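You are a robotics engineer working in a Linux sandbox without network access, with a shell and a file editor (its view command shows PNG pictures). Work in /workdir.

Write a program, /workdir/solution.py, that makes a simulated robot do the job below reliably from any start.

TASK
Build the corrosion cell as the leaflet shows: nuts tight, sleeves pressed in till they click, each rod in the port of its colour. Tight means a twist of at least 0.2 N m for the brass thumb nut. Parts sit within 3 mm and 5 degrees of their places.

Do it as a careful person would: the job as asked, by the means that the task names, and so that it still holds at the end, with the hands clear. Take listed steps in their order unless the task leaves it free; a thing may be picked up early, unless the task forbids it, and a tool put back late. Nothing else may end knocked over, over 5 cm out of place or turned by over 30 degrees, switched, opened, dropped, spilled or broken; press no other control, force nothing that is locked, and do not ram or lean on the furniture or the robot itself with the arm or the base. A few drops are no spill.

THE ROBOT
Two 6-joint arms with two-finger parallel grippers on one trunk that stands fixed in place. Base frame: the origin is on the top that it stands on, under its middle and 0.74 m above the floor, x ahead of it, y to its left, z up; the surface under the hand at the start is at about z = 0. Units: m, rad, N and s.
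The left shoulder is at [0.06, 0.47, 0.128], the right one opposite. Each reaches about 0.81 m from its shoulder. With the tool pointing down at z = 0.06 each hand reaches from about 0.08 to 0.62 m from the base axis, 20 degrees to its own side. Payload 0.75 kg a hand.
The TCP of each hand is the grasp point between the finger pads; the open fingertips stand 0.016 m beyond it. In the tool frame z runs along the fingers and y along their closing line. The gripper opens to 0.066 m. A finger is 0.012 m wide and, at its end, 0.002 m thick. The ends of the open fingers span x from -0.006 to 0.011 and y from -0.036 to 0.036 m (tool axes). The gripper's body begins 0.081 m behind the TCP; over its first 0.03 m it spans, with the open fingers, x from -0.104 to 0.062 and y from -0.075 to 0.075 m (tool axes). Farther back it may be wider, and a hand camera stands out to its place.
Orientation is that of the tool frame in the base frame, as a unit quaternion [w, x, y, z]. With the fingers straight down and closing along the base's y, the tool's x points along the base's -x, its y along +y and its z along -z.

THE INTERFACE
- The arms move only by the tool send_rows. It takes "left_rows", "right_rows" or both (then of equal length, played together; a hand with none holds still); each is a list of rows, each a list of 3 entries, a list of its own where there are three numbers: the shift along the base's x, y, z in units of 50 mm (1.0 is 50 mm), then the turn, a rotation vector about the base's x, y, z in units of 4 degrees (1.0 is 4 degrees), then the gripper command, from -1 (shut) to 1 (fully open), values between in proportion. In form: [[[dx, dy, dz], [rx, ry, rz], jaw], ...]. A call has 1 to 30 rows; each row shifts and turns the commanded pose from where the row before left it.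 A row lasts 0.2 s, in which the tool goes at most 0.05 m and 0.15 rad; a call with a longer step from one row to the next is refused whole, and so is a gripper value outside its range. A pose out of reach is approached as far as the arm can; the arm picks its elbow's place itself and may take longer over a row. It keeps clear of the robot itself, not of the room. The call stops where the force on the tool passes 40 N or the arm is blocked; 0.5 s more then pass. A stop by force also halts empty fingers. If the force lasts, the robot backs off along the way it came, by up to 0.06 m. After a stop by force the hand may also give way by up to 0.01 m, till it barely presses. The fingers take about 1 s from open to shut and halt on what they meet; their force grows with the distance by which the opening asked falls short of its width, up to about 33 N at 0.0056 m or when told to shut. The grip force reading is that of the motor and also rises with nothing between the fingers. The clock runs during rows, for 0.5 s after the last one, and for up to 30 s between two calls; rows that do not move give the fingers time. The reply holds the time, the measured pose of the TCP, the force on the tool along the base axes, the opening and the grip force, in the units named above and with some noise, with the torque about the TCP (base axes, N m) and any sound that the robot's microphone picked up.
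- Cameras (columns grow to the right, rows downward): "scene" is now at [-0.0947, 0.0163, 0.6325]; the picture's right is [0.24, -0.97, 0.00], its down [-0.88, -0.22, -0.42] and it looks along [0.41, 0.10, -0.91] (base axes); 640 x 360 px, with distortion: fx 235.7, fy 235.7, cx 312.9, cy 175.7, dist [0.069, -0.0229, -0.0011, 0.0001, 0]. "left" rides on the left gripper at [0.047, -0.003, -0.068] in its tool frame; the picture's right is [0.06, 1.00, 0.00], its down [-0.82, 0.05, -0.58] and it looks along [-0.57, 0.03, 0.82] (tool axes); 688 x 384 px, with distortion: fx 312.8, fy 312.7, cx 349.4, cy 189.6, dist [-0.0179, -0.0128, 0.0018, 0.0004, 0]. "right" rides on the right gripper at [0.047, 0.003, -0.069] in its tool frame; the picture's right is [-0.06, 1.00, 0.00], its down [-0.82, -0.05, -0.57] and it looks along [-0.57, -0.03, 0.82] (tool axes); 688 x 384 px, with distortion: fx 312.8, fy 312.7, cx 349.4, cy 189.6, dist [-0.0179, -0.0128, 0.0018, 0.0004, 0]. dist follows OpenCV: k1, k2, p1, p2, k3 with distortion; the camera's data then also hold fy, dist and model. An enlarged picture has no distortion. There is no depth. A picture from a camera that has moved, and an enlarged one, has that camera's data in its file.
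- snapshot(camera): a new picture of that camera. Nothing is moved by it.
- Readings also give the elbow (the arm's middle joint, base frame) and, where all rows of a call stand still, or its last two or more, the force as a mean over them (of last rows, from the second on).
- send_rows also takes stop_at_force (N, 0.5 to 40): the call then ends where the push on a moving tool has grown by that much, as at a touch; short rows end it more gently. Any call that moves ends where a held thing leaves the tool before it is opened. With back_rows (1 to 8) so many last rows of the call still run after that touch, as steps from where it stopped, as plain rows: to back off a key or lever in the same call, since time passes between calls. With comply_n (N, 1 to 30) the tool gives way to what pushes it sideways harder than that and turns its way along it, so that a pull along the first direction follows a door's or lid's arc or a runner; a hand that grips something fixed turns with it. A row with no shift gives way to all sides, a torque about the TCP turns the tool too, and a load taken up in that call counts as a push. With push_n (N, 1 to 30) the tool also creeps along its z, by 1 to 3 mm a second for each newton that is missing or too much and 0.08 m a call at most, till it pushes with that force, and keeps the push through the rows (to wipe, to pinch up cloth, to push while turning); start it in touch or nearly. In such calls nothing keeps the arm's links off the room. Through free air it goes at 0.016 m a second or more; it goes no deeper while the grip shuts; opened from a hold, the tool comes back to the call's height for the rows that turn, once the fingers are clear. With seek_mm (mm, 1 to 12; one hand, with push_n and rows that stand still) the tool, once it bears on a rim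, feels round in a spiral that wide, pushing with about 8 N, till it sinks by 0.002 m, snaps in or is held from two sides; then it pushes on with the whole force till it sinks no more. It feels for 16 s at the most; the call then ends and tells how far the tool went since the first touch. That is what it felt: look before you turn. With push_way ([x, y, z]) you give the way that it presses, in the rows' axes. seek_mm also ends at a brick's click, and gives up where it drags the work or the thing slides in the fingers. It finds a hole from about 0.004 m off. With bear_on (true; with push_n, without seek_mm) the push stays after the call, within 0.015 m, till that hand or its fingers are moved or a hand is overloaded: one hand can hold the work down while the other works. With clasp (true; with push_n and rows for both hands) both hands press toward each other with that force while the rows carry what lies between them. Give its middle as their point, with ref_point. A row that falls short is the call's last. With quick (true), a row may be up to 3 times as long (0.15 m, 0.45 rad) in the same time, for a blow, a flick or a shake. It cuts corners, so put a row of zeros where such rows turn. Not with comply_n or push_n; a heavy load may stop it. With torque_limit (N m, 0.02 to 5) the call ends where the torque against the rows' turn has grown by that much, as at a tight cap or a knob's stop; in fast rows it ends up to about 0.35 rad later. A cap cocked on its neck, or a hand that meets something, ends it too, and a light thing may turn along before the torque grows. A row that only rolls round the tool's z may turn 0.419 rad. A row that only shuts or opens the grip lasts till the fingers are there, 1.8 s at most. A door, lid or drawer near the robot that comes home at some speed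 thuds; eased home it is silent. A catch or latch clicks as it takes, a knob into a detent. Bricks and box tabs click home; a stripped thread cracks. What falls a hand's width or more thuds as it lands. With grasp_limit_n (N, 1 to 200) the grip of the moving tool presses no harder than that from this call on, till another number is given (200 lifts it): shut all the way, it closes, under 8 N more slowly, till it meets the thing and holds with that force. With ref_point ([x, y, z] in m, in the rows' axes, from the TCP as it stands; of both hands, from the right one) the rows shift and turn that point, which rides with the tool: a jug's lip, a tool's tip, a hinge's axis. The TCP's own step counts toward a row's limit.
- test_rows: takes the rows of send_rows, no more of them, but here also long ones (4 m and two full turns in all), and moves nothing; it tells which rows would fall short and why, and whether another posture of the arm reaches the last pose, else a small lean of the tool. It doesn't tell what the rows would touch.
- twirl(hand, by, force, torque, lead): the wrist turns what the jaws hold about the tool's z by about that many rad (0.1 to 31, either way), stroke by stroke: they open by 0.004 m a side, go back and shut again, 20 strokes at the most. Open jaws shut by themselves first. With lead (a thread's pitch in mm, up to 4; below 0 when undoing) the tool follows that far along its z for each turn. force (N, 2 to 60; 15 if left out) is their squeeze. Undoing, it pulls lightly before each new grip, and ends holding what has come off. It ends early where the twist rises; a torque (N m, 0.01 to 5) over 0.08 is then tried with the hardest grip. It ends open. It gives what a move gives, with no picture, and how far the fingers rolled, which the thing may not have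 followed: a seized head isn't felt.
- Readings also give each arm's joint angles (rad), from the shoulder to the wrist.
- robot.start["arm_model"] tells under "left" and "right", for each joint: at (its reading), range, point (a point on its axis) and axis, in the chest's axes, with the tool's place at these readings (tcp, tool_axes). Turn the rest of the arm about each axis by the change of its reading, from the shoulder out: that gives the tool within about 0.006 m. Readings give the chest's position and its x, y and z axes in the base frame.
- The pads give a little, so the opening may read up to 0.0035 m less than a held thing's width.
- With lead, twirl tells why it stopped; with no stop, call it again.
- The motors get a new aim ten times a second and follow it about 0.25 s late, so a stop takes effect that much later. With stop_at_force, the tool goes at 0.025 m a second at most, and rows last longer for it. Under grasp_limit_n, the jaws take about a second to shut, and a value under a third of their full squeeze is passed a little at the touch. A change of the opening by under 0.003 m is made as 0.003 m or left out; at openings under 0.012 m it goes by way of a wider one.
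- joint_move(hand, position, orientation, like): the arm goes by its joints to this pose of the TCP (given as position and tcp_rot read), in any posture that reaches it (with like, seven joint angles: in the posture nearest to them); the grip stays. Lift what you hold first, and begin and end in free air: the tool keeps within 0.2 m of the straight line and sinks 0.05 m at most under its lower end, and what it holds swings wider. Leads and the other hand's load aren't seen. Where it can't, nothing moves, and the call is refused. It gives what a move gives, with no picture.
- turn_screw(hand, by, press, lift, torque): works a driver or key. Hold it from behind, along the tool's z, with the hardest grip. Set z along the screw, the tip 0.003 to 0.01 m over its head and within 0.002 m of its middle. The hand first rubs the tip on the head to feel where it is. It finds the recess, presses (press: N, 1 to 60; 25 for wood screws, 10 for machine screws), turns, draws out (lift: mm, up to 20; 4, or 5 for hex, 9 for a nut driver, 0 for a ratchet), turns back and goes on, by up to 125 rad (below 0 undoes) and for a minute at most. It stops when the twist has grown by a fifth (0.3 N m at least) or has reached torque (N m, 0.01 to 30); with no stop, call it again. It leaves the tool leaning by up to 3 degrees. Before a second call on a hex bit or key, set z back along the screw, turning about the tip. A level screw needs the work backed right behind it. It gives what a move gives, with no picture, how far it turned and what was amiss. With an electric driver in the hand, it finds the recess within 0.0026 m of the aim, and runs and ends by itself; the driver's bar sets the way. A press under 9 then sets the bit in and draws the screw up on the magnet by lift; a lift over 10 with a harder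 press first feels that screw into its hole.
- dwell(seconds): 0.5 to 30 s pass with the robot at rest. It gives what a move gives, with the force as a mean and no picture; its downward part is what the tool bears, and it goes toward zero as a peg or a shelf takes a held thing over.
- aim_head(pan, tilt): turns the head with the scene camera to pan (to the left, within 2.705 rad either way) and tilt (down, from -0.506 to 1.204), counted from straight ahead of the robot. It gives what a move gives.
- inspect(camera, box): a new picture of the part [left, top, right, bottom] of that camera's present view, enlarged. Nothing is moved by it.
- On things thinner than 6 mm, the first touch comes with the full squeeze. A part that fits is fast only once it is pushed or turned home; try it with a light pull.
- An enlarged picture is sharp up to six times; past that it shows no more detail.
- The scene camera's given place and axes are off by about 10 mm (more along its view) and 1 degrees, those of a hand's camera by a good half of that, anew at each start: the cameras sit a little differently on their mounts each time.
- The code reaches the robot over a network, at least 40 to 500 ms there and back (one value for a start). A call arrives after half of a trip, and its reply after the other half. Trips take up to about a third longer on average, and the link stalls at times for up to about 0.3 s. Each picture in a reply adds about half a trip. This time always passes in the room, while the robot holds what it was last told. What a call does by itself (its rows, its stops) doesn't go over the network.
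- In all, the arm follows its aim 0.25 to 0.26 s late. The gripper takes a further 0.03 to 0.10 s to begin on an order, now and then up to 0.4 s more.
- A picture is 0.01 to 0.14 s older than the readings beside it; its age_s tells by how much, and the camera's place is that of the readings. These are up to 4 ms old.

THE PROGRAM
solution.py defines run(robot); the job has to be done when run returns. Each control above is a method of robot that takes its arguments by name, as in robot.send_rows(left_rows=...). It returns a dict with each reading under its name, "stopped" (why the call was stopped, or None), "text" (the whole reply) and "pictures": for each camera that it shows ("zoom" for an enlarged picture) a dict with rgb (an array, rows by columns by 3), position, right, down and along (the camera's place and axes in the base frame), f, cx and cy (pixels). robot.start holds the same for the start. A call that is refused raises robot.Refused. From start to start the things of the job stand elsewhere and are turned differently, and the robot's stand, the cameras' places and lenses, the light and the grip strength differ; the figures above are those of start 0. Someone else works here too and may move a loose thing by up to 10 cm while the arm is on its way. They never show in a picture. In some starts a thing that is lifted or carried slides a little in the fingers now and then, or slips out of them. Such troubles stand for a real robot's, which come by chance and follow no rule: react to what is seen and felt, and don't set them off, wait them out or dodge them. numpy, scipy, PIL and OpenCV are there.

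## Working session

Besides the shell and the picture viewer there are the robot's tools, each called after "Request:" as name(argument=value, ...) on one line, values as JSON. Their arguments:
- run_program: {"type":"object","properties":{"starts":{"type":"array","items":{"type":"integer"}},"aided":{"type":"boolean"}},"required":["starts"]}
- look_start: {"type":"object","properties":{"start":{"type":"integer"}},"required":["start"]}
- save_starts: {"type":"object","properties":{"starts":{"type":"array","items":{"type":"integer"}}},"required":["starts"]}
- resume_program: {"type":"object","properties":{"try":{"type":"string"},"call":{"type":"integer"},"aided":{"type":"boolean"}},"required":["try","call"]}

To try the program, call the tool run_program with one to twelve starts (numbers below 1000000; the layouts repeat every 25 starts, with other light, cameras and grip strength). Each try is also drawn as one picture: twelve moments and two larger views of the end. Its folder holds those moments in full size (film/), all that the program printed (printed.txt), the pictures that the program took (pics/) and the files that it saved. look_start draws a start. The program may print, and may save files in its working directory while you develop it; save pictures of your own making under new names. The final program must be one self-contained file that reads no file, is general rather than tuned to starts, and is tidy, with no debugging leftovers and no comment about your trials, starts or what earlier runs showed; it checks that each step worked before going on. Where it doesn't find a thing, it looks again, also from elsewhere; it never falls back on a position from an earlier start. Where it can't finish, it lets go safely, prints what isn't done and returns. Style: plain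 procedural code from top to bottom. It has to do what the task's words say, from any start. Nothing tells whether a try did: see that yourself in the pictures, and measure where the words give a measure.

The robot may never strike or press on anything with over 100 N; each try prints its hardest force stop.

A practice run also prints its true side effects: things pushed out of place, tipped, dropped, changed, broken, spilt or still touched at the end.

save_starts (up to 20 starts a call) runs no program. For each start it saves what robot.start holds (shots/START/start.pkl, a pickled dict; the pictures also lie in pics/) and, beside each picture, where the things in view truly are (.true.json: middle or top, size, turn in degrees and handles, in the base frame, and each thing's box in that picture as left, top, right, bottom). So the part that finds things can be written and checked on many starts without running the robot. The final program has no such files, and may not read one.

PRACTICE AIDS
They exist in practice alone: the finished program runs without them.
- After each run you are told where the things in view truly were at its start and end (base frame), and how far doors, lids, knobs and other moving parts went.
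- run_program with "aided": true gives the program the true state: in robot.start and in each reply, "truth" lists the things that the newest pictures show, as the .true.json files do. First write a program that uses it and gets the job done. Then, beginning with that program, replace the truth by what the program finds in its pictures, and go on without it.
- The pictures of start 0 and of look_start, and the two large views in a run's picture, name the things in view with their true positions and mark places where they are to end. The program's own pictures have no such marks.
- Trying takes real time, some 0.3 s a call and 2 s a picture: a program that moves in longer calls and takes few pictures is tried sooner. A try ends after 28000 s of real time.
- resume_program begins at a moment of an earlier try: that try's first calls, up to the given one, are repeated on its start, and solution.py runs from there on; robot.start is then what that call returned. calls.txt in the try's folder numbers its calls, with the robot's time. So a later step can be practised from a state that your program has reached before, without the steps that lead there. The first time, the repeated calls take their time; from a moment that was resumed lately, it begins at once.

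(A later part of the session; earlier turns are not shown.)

```bash
cd /workdir; ls; wc -l src/*; cat build.sh
```

```text
__pycache__
build.sh
my
pics
runs
shots
solution.py
src
start0
   168 src/a_geometry.py
   250 src/b_parts.py
   266 src/c_vision.py
   304 src/d_motion.py
   158 src/e_look.py
   321 src/f_find.py
   427 src/g_handle.py
   228 src/h_survey.py
   377 src/i_steps.py
   108 src/z_main.py
  2607 total
#!/bin/bash
# build.sh dev [extra main]  -> development build;  build.sh final -> final program
cd /workdir
join() { for f in src/[a-z]_*.py; do sed -e :a -e '/^\n*$/{$d;N;ba' -e '}' "$f"; echo; echo; done | sed -e :a -e '/^\n*$/{$d;N;ba' -e '}'; }
if [ "$1" = final ]; then join | grep -vE '^\s*note\(' > solution.py; else shift; (join; echo; cat my/z_hooks.py "$@") > solution.py; fi
python3 -m py_compile solution.py && echo built $(wc -l < solution.py)
```

```bash
cd /workdir; diff -r my/backup/src_065 src | head -400
```

```text
diff -r my/backup/src_065/g_handle.py src/g_handle.py
108a109
> PITCHES = np.arange(-4, 10) * 5 * DEG
164c165
<     for pitch in sorted(np.arange(-4, 10) * 5 * DEG, key=lambda pitch: abs(pitch - liked - 0.01)):
---
>     for pitch in sorted(PITCHES, key=lambda pitch: abs(pitch - liked - 0.01)):
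diff -r my/backup/src_065/i_steps.py src/i_steps.py
48c48
<         press(arm, stand["pose"] @ seat @ inverse(arm["grip"]), before)
---
>         press(arm, stand["pose"] @ seat @ inverse(arm["grip"]), before, GENTLE_PUSHES)
73,79c73,77
< def bring_nearer(job, part, seat):
<     """Moves a part to a free place on the bench from which it can be brought to its seat. Returns whether it could."""
<     arms = job["arms"]
<     for point in free_places(job, part, MODELS[part["kind"]]["radius"] + 0.025)[:6]:
<         place = upright(*point, yaw_of(part["pose"]))
<         cost, arm, how = plan_grasp(arms, part, part["pose"], place)
<         if cost < math.inf and plan_grasp(arms, part, place, seat)[0] < math.inf:
---
> def move_to(job, part, places):
>     """Stands a part on the first of these poses on the bench that a hand can bring it to. Returns whether it could."""
>     for place in places:
>         cost, arm, how = plan_grasp(job["arms"], part, part["pose"], place)
>         if cost < math.inf:
88a87,112
> def bring_nearer(job, part, seat):
>     """Moves a part to a free place on the bench from which it can be brought to its seat. Returns whether it could."""
>     points = free_places(job, part, MODELS[part["kind"]]["radius"] + 0.025)[:6]
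>     places = [upright(*point, yaw_of(part["pose"])) for point in points]
>     return move_to(job, part, (place for place in places if plan_grasp(job["arms"], part, place, seat)[0] < math.inf))
> 
> 
> def shut_in(job, kind, T):
>     """Whether no hand could take a part that stands at T once the lid, with what it carries, is on the stand."""
>     things, cell = job["things"], the(job["things"], "stand")["pose"]
>     lids = [dict(the(things, "lid"), pose=raised(cell, (LID_SEAT + z) * MM)) for z in (0, 16)]
>     around = obstacles(lids + [thing for thing in things if thing["kind"] not in LARGE + ("nut", "sleeve")])
>     return all(pick_cost(arm, hold, grasp_pose(T, hold, heading, pitch), around) == math.inf
>                for pitch in PITCHES for arm in job["arms"] for hold in usual_holds(kind) for heading in HEADINGS)
> 
> 
> def make_room(job):
>     """Moves the nuts and sleeves that the cell would shut in to free places."""
>     things = job["things"]
>     find(job, things)
>     for part in loose(things, "nut") + loose(things, "sleeve"):
>         if len(part["tried"]) < 3 and not fallen(part["pose"]) and shut_in(job, part["kind"], part["pose"]):
>             places = [pose(point) for point in free_places(job, part, 0.07)[:4] + free_places(job, part, 0.045)[:4]]
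>             move_to(job, part, (place for place in places if not shut_in(job, part["kind"], place)))
> 
> 
198a223,225
> # Series of pushes in N. Friction shows in the force reading and can end a fine series before a stiff sleeve clicks.
> GENTLE_PUSHES, FIRM_PUSHES, HARD_PUSHES = range(9, 39, 3), (15, 34), (15, 40)
> 
206c233
< def press(arm, T, before):
---
> def press(arm, T, before, forces):
209c236
<     for force in np.arange(9, 39, 3):
---
>     for force in forces:
218,219c245,247
<     R = tool_axes(heading, pitch)
<     return pose(apply(part["pose"], (0, 0, PRESSING[part["kind"]][0])) - R @ TIP, R)
---
>     """The pose of a hand that bears on the middle of a part's top; if it leans, with its fingertips' lower corners."""
>     R, contact = tool_axes(heading, pitch), TIP + (5 * MM * min(1, pitch / (4 * DEG)), 0, 0)
>     return pose(apply(part["pose"], (0, 0, PRESSING[part["kind"]][0])) - R @ contact, R)
222c250
< def press_home(job, sleeve):
---
> def press_home(job, sleeve, forces):
229c257
<     press(arm, T, before)
---
>     press(arm, T, before, forces)
diff -r my/backup/src_065/z_main.py src/z_main.py
27c27,28
<     for also_fast in (False, False, True):
---
>     rounds = [(GENTLE_PUSHES, False)] + [(FIRM_PUSHES, False), (HARD_PUSHES, False)] * 2 + [(FIRM_PUSHES, True)]
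>     for forces, also_fast in rounds:
30c31
<                 persist(job, press_home, sleeve, tries=3)
---
>                 persist(job, press_home, sleeve, forces, tries=3)
91a93
>         persist(job, make_room, tries=10)
```

```bash
cd /workdir; cat src/i_steps.py src/z_main.py
```

```text
# ---------------------------------------------------------------- putting a part in its place

def look_at_cell(arm, heading=0.0):
    """Views the cell from above and measures where it stands."""
    mark = cell_mark(arm["things"])
    travel(arm, viewpoint(arm, apply(the(arm["things"], "stand")["pose"], (0, 0, 0.08)), 0.24, heading))
    locate(arm, mark, 0.012)


def check_seated(arm, part, seat):
    """Looks whether a part that was let go sits on its seat, and if so makes it part of the cell."""
    things, kind = arm["things"], part["kind"]
    stand, pinch = the(things, "stand"), (0, 0, HANDLING[kind]["height"])
    for heading in (None, 0.0, 1.6)[1 if MODELS[kind]["radius"] > 0.02 else 0:]:
        part["pose"] = stand["pose"] @ seat
        if heading is not None:
            travel(arm, viewpoint(arm, apply(part["pose"], pinch), 0.2, heading))
        if kind != "lid":
            locate(arm, cell_mark(things), 0.008)
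        part["pose"] = stand["pose"] @ seat
        T = measure(arm, part, 0.008)
        if T is not None:
            error = apply(T, pinch) - apply(part["pose"], pinch)
            note('seated',part['name'],error*1e3)
            if length(error[:2]) < 3 * MM and abs(error[2]) < 3 * MM:
                x, y, _ = apply(inverse(part["pose"]), T[:3, 3])
                part["seat"] = seat @ pose((x, y, 0)) if kind == "jar" else seat
                return
    part["pose"] = T
    raise Trouble("the %s does not sit in its place" % part["name"])


def install(arm, part, how, seat):
    """Takes a loose part and puts it on its seat, which is given in the stand's frame."""
    things, kind = arm["things"], part["kind"]
    stand, handling = the(things, "stand"), HANDLING[kind]
    if kind == "lid":
        look_at_cell(arm)
    pick(arm, part, how, aslant=fallen(part["pose"]))
    seat = seat @ turned_to_suit(arm, stand["pose"] @ seat)
    travel(arm, raised(stand["pose"] @ seat, handling["rise"]) @ inverse(arm["grip"]))
    see_load(arm)
    if kind != "lid":
        locate(arm, cell_mark(things), 0.012)
    before = clicks(arm)
    lower(arm, stand["pose"] @ seat, handling["entry"], handling["rest"])
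    if kind == "sleeve" and how[2] < 7 * DEG:
        press(arm, stand["pose"] @ seat @ inverse(arm["grip"]), before, GENTLE_PUSHES)
    let_go(arm)
    part["fast"] = clicks(arm) > before if kind == "sleeve" else kind != "nut"
    if clicks(arm) < before:
        in_port(things, "sleeve", seat)["fast"] = False
    check_seated(arm, part, raised(seat, 0.0 if part["fast"] else handling["rest"]))


def in_turn(job, parts, seats):
    """The parts, led by the one for the first seat, in such an order that one hand reaches each part and its seat."""
    cell = the(job["things"], "stand")["pose"]
    costs = [[min(max(0, reach_of(arm, part["pose"]) - 0.5) ** 2 + 3 * max(0, reach_of(arm, cell @ seat) - 0.5) ** 2
                  for arm in job["arms"]) for part in parts] for seat in seats]
    return [parts[i] for i in linear_sum_assignment(costs)[1]]


def free_places(job, part, room):
    """Places on the bench, well apart, with this much room for a part; those that both hands reach come first."""
    points, places = lattice(0.12, 0.48, -0.36, 0.36, 0, 0, 0.03), []
    points = points[distances(points + 0.01 * UP, obstacles(job["things"], [part])) > room]
    for point in sorted(points, key=lambda p: max(reach_of(arm, pose(p)) for arm in job["arms"])):
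        places += [point] if all(length(point - place) > 0.1 for place in places) else []
    return places


def move_to(job, part, places):
    """Stands a part on the first of these poses on the bench that a hand can bring it to. Returns whether it could."""
    for place in places:
        cost, arm, how = plan_grasp(job["arms"], part, part["pose"], place)
        if cost < math.inf:
            note('PLAN','NEARER',arm['side'],np.array(how[1:])/DEG,cost,fmt(place))
            pick(arm, part, how)
            part["home"] = place @ turned_to_suit(arm, place)
            set_down(arm, part["home"])
            part["tried"] = []
            return True
    return False


def bring_nearer(job, part, seat):
    """Moves a part to a free place on the bench from which it can be brought to its seat. Returns whether it could."""
    points = free_places(job, part, MODELS[part["kind"]]["radius"] + 0.025)[:6]
    places = [upright(*point, yaw_of(part["pose"])) for point in points]
    return move_to(job, part, (place for place in places if plan_grasp(job["arms"], part, place, seat)[0] < math.inf))


def shut_in(job, kind, T):
    """Whether no hand could take a part that stands at T once the lid, with what it carries, is on the stand."""
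    things, cell = job["things"], the(job["things"], "stand")["pose"]
    lids = [dict(the(things, "lid"), pose=raised(cell, (LID_SEAT + z) * MM)) for z in (0, 16)]
    around = obstacles(lids + [thing for thing in things if thing["kind"] not in LARGE + ("nut", "sleeve")])
    return all(pick_cost(arm, hold, grasp_pose(T, hold, heading, pitch), around) == math.inf
               for pitch in PITCHES for arm in job["arms"] for hold in usual_holds(kind) for heading in HEADINGS)


def make_room(job):
    """Moves the nuts and sleeves that the cell would shut in to free places."""
    things = job["things"]
    find(job, things)
    for part in loose(things, "nut") + loose(things, "sleeve"):
        if len(part["tried"]) < 3 and not fallen(part["pose"]) and shut_in(job, part["kind"], part["pose"]):
            places = [pose(point) for point in free_places(job, part, 0.07)[:4] + free_places(job, part, 0.045)[:4]]
            move_to(job, part, (place for place in places if not shut_in(job, part["kind"], place)))


def handy_lies(job, part, places):
    """Poses in which a small part can be laid on one of these places such that a hand can stand it up from there."""
    kind, hold, around, lies = part["kind"], HANDLING[part["kind"]], obstacles(job["things"], [part]), []
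    for place in places:
        costs = []
        for heading in HEADINGS[::2]:
            T = resting(kind, rot_z(heading) @ rot_y(math.pi / 2), place)
            if distances(load_points(kind, T)[:, :3], around).min() > 0.015:
                hands = [grasp_pose(T, hold, heading, -0.75), grasp_pose(T, hold, heading + math.pi, 0.75)]
                costs.append((min(aslant_cost(arm, hold, hand, around) for arm in job["arms"] for hand in hands), T))
        lies += [T for cost, T in costs if cost < min(cost for cost, _ in costs) + 1]
    return lies


def rescue(job, part):
    """Moves a small part that has fallen or is hard to get at to a free place. Returns whether it could.

    The part is stood up if the hand can turn that far, else laid down or left on its head. A rod is always laid down.
    """
    kind, places = part["kind"], (free_places(job, part, 0.07) + free_places(job, part, 0.04))[:5]
    for tilt in (90,) if "rod" in kind else (0, 90, 180):
        targets = handy_lies(job, part, places) if tilt == 90 else [resting(kind, rot_y(tilt * DEG), p) for p in places]
        cost, arm, how, target = plan_righting(job["arms"], part, targets, usual_holds(kind) + other_holds(kind))
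        note('PLAN','RESCUE',part['name'],fmt(part['pose']),cost,arm and (arm['side'],how[0]["height"],np.array(how[1:])/DEG,fmt(target)))
        if cost < math.inf:
            pick(arm, part, how, aslant=True)
            part["home"], part["tried"] = target @ turned_to_suit(arm, target), []
            set_down(arm, part["home"])
            return True
    return False


def plan_install(arms, part, seat):
    """The cost of bringing a part straight to its seat, the arm for it and its grip."""
    if part["kind"] in LARGE and (askew(part["kind"], part["pose"]) or part["pose"][2, 3] > 0.006):
        return math.inf, None, None
    if not fallen(part["pose"]):
        return plan_grasp(arms, part, part["pose"], seat)
    return plan_righting(arms, part, [seat], usual_holds(part["kind"]) if "rod" in part["kind"] else [])[:3]


def make_handier(job, part, seat):
    """Moves a part that no hand can bring straight to its seat. Returns whether it could."""
    if part["kind"] in SMALL and fallen(part["pose"]):
        return rescue(job, part)
    return "rod" not in part["kind"] and (bring_nearer(job, part, seat) or part["kind"] in SMALL and rescue(job, part))


def cut_margins(job, level):
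    """Gives up some of the room that is kept round the leaflet and, at the second level, round the grippers."""
    the(job["things"], "leaflet")["doubt"] = -SPARE if level else 0.0
    for arm in job["arms"]:
        arm["slim"] = 0.7 * SPARE if level > 1 else 0.0


def install_next(job, name, seats):
    """Puts one of the loose parts of this name on the first of the seats that are left for them."""
    things = job["things"]
    find(job, things)
    parts = in_turn(job, [thing for thing in things if thing["name"] == name and thing["seat"] is None], seats)
    parts = [part for part in parts if lowest(part["kind"], part["pose"]) > 0.08] or parts
    seat = the(things, "stand")["pose"] @ seats[0]
    for level in range(3):
        cut_margins(job, level)
        for _ in range(3):
            for part in parts:
                cost, arm, how = plan_install(job["arms"], part, seat)
                note('PLAN',part['name'],arm and arm['side'],how and np.array(how[1:])/DEG,cost,level)
                if cost < math.inf:
                    return install(arm, part, how, seats[0])
            if not any(make_handier(job, part, seat) for part in parts):
                break
    for part in parts:
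        part["pose"] = None
    raise Trouble("no hand can bring the %s to its place" % name)


# ---------------------------------------------------------------- working on a part in the cell

def upright_hand(job, part, opening, pose_of, turns):
    """The arm, and heading and pitch, with which a hand works on a part of the cell as nearly upright as can be."""
    around, options = obstacles(job["things"], [part]), []
    for arm in job["arms"]:
        for pitch in np.arange(9) * 1.5 * DEG:
            for heading in bearing(arm["side"], part["pose"][:3, 3]) + np.array(turns):
                T = pose_of(part, heading, pitch)
                cost = pose_cost(arm, [T, backed_off(T, HOVER)], opening, around)
                options.append((cost + 12 * pitch, len(options), arm, heading, pitch))
    cost, _, arm, heading, pitch = min(options)
    note('UPRIGHT',part['name'],arm['side'],heading/DEG,pitch/DEG,cost)
    if cost == math.inf:
        raise Trouble("no hand reaches the %s in its place" % part["name"])
    return arm, heading, pitch


def hover_over(job, part, opening, pose_of, turns):
    """Brings a hand over a part of the cell, measures the cell, and returns the arm, its heading and its pitch."""
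    find(job, job["things"])
    arm, heading, pitch = upright_hand(job, part, opening, pose_of, turns)
    arm["opening"] = opening
    travel(arm, backed_off(pose_of(part, heading, pitch), HOVER))
    locate(arm, cell_mark(job["things"]), 0.012)
    return arm, heading, pitch


# ---------------------------------------------------------------- the sleeves

# The height, on each part, of the face that the fingertips press on, and their opening for it.
PRESSING = {"sleeve": (0.0225, 0.0125), "rod": (0.113, 0.008), "long rod": (0.131, 0.008)}

# Series of pushes in N. Friction shows in the force reading and can end a fine series before a stiff sleeve clicks.
GENTLE_PUSHES, FIRM_PUSHES, HARD_PUSHES = range(9, 39, 3), (15, 34), (15, 40)


def in_port(things, kind, seat):
    """The sleeve or rod that sits on the axis of a seat, or None."""
    seated = [thing for thing in things if kind in thing["kind"] and thing["seat"] is not None]
    return next((thing for thing in seated if apart(thing["seat"], seat) < 0.01), None)


def press(arm, T, before, forces):
    """Pushes straight down, ever harder, till one more click is heard or the hand sinks past T."""
    start = arm["q"].copy()
    for force in forces:
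        if clicks(arm) > before or hand_at(arm)[2, 3] < T[2, 3] - 0.003 or length(arm["force"]) > 36:
            return
        if play(arm, [start - force * levers(arm, start)[:, 2] / STIFFNESS] * 2):
            return
        note('press',force,(hand_at(arm)[:3,3]-T[:3,3])*1e3,arm['force'],arm['width'])


def fingertips_on(part, heading, pitch):
    """The pose of a hand that bears on the middle of a part's top; if it leans, with its fingertips' lower corners."""
    R, contact = tool_axes(heading, pitch), TIP + (5 * MM * min(1, pitch / (4 * DEG)), 0, 0)
    return pose(apply(part["pose"], (0, 0, PRESSING[part["kind"]][0])) - R @ contact, R)


def press_home(job, sleeve, forces):
    """Presses with the fingertips on a sleeve that stands in its port, or on the cap of the rod in it."""
    part = in_port(job["things"], "rod", sleeve["seat"]) or sleeve
    arm, heading, pitch = hover_over(job, part, PRESSING[part["kind"]][1], fingertips_on, HEADINGS)
    T, before = fingertips_on(part, heading, pitch), clicks(arm)
    close_in(arm, raised(T, 0.005 if part is sleeve else 0.013))
    dip(arm, hand_at(arm)[2, 3] - T[2, 3] + 0.002)
    press(arm, T, before, forces)
    glide(arm, hand_at(arm))
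    lift(arm, 0.05)
    if clicks(arm) > before:
        sleeve["fast"] = True


# ---------------------------------------------------------------- the nuts

LEAD = 1.25 * MM / (2 * math.pi)    # the thread's way for each rad
SNUG, TIGHT, FIRM = 0.1, 0.22, 0.3      # twists in N m; the task asks for 0.2
NUT_OPENING = 0.037


def on_nut(nut, heading, pitch):
    return grasp_pose(nut["pose"], HANDLING["nut"], heading, pitch) @ pose((PAD_MIDDLE, 0, 0))


def nut_height(nut):
    return nut["seat"][2, 3] - NUT_SEAT * MM


def set_nut_height(things, nut, height):
    nut["seat"] = raised(nut["seat"], float(np.clip(height, 0, HANDLING["nut"]["rest"])) - nut_height(nut))
    nut["pose"] = the(things, "stand")["pose"] @ nut["seat"]


def surround_nut(job, nut):
    """Puts open fingers round a nut on its stud. Returns the arm and the angles between which its hand can roll."""
    arm, heading, pitch = hover_over(job, nut, NUT_OPENING + 0.003, on_nut, [0.0])
    arm["hold"] = HANDLING["nut"]
    close_in(arm, on_nut(nut, heading, pitch))
    around, body, span = obstacles(job["things"], [nut]), hand_points(arm, NUT_OPENING)[-len(BODY_POINTS):], []
    for sign in (-1, 1):
        postures = [np.r_[arm["aim"][:5], sign * a] for a in np.arange(0.5, 2.65, 0.15)]
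        free = [clearance(arm["side"], q, hand_at(arm, q), body, around) > 0.012 for q in postures]
        span.append(postures[max(0, (free + [False]).index(False) - 1)][5])
    note('span',span)
    return arm, span


def check_centred(arm, nut, slack):
    """A hand that turns a nut off its axis would drag the cell along."""
    aside = length(apply(inverse(hand_at(arm)) @ nut["pose"], (0, 0, HANDLING["nut"]["height"]))[:2])
    note('   aside %.1f'%(aside*1e3))
    if aside > slack:
        raise Trouble("the hand has drifted off a nut's axis")


def regrip(arm, nut, angle, force):
    """Lets go of the nut, rolls back to an angle, follows the nut down and grips it again at the right height."""
    above = lambda: hand_at(arm)[2, 3] - on_nut(nut, 0.0, 0.0)[2, 3]
    check_centred(arm, nut, 3.5 * MM)
    set_opening(arm, NUT_OPENING)
    if above() < -2 * MM:
        note('   low %.1f'%(above()*1e3))
        learn_sag(arm, 1.0)
        dip(arm, above() - MM)
    if roll(arm, angle):
        raise Trouble("the fingers met something beside a nut")
    for _ in range(3):
        for attempt in range(4):
            if not -3 * MM < above() < (1.2 + 0.6 * attempt) * MM:
                note('   off by %.1f'%(above()*1e3),(arm['q']-arm['aim'])*1e3)
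                learn_sag(arm, 1.0 if attempt else 0.0)
                dip(arm, above() - np.sign(above()) * 0.5 * MM)
        shut(arm, force)
        note('regrip',(hand_at(arm)[:3,3]-on_nut(nut,0,0)[:3,3])*1e3,arm['width'],arm['reply'][arm['side']+'_grip_force'])
        if grips(arm) and abs(above()) < 4 * MM:
            return check_centred(arm, nut, 3.5 * MM)
        set_opening(arm, NUT_OPENING)
    raise Trouble("the fingers lost a nut")


def turn_nut(arm, nut, angle, step, **limit):
    """Rolls the gripped nut on by an angle. Returns whether the twist reached the limit on the way."""
    start, height = arm["q"][5], nut_height(nut)
    set_nut_height(arm["things"], nut, height - angle * LEAD)
    stopped = roll(arm, arm["aim"][5] + angle, step, **limit)
    note('turned %.2f of %.2f'%(arm['q'][5]-start,angle),limit,'lag %.1f torque %.2f'%((arm['aim'][5]-arm['q'][5])*1e3,arm['reply'][arm['side']+'_ft_torque'][2]),arm['force'],(hand_at(arm)[:3,3]-on_nut(nut,0,0)[:3,3])*1e3)
    set_nut_height(arm["things"], nut, height - (arm["q"][5] - start) * LEAD)
    if not grips(arm) or stopped and "torque" not in stopped:
        raise Trouble("the fingers lost a nut")
    return bool(stopped)


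def leave_nut(arm):
    set_opening(arm, NUT_OPENING)
    lift(arm, 0.05)


def run_down(job, nut):
    """Spins a nut down, with a light grip, till it is a little above the lid, which one nut alone would tilt."""
    arm, (low, high) = surround_nut(job, nut)
    while nut_height(nut) > 1.4 * MM:
        angle = min(high - low, (nut_height(nut) - 1.2 * MM) / LEAD)
        regrip(arm, nut, max(low, min(-angle / 2, high - angle)), 14)
        turn_nut(arm, nut, angle, 0.4)
    leave_nut(arm)


def snug_down(job, nut):
    """Turns a nut till it bears on the lid."""
    arm, (low, high) = surround_nut(job, nut)
    for _ in range(math.ceil(30 / (high - low))):
        regrip(arm, nut, low, 200)
        if turn_nut(arm, nut, high - low, 0.3, torque_limit=SNUG):
            return leave_nut(arm)
    raise Trouble("a nut does not come down on the lid")


def tighten(job, nut):
    """Turns a nut in short strokes, since slipping fingers drag the cell, till it is tight, and then a little more."""
    arm, _ = surround_nut(job, nut)
    for _ in range(12):
        regrip(arm, nut, -0.5, 200)
        if turn_nut(arm, nut, 0.8, 0.1, torque_limit=TIGHT):
            nut["fast"] = True
            turn_nut(arm, nut, 0.45, 0.08, torque_limit=FIRM)
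            return leave_nut(arm)
    raise Trouble("a nut does not get tight")
# ---------------------------------------------------------------- the job

def persist(job, step, *arguments, tries=5):
    """Carries out a step; after trouble it frees the hands and begins the step again."""
    for attempt in range(tries):
        try:
            for arm in job["arms"] if attempt else ():
                back_off(arm)
            note('STEP',step.__name__,[a for a in arguments if isinstance(a,str)],checkpoint(job))
            return step(job, *arguments)
        except (Trouble, job["robot"].Refused) as trouble:
            note('TROUBLE',trouble,trouble_picture(job))
            print("Trouble:", trouble)
    raise Trouble("a step failed %d times" % tries)


def install_all(job, name, places):
    """Puts the parts of a name on their seats, given in mm in the stand's frame."""
    seats = [pose(np.array(place) * MM) for place in places]
    for done in range(len(seats)):
        persist(job, install_next, name, seats[done:], tries=10)


def press_sleeves(job):
    """Presses on the sleeves, on those in doubt first, till there has been a click for every one."""
    sleeves, arm = [thing for thing in job["things"] if thing["kind"] == "sleeve"], job["arms"][0]
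    rounds = [(GENTLE_PUSHES, False)] + [(FIRM_PUSHES, False), (HARD_PUSHES, False)] * 2 + [(FIRM_PUSHES, True)]
    for forces, also_fast in rounds:
        for sleeve in sleeves:
            if clicks(arm) < len(sleeves) and (also_fast or not sleeve["fast"]):
                persist(job, press_home, sleeve, forces, tries=3)
    for sleeve in sleeves:
        sleeve["fast"] = sleeve["fast"] or clicks(arm) >= len(sleeves)


def build_cell(job):
    """The leaflet's steps, in their order."""
    things = job["things"]
    install_all(job, "jar", [(0, 0, JAR_SEAT)])
    install_all(job, "gasket", [(*the(things, "jar")["seat"][:2, 3] / MM, GASKET_SEAT)])
    install_all(job, "lid", [(0, 0, LID_SEAT)])

    install_all(job, "nut", [(x, y, NUT_SEAT) for x, y in STUDS])
    for step in (run_down, snug_down, tighten):
        for nut in [thing for thing in things if thing["kind"] == "nut"]:
            persist(job, step, nut, tries=10)

    install_all(job, "sleeve", [(x, y, LID_SEAT + z - SPIGOT) for _, (x, y, z) in PORTS[::-1]])
    press_sleeves(job)

    for colour in dict(PORTS):
        install_all(job, colour + " rod", [(x, y, ROD_SEAT) for c, (x, y, _) in PORTS if c == colour])
    press_sleeves(job)


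def new_job(robot):
    things, sounds = new_things(), []
    right, left = (new_arm(robot, side, things, sounds) for side in ("right", "left"))
    right["other"], left["other"] = left, right
    return {"robot": robot, "things": things, "arms": [right, left], "eye": np.eye(4),
            "tint": tint_of(robot.start["pictures"]["scene"])}


def clear_the_view(job):
    """Lifts the hands well over the bench, of which nothing is known yet, and turns the head toward it."""
    for arm in job["arms"]:
        if hand_at(arm)[2, 3] < 0.3:
            play_freely(arm, [arm["aim"] - SHOULDER_JOINT * a for a in (0.1, 0.2, 0.3)])
        park(arm)
    job["robot"].aim_head(pan=0.0, tilt=1.0)


def clear_the_hands(job):
    """Puts back what a hand still holds, and lifts the hands away."""
    for arm in job["arms"]:
        back_off(arm)
        park(arm)


def free_the_hands(job):
    """The last resort for a hand that cannot put its load back."""
    for arm in job["arms"]:
        if arm["load"] is not None:
            set_down_here(arm)
        park(arm)


def run(robot):
    job = new_job(robot)
    try:
        persist(job, clear_the_view)
        persist(job, calibrate_all)
        persist(job, make_room, tries=10)
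        build_cell(job)
    except Trouble as trouble:
        print("Stopped:", trouble)
    for step, tries in ((clear_the_hands, 3), (free_the_hands, 1)):
        try:
            persist(job, step, tries=tries)
            break
        except Trouble as trouble:
            print("Stopped:", trouble)
    else:
        print("The hands are not clear.")
    parts = [thing for thing in job["things"] if thing["kind"] in HANDLING]
    undone = [part["name"] + (" not in place" if part["seat"] is None else " not fast")
              for part in parts if part["seat"] is None or not part["fast"]]
    print("Not done: " + ", ".join(undone) if undone else "The cell is built.")
```

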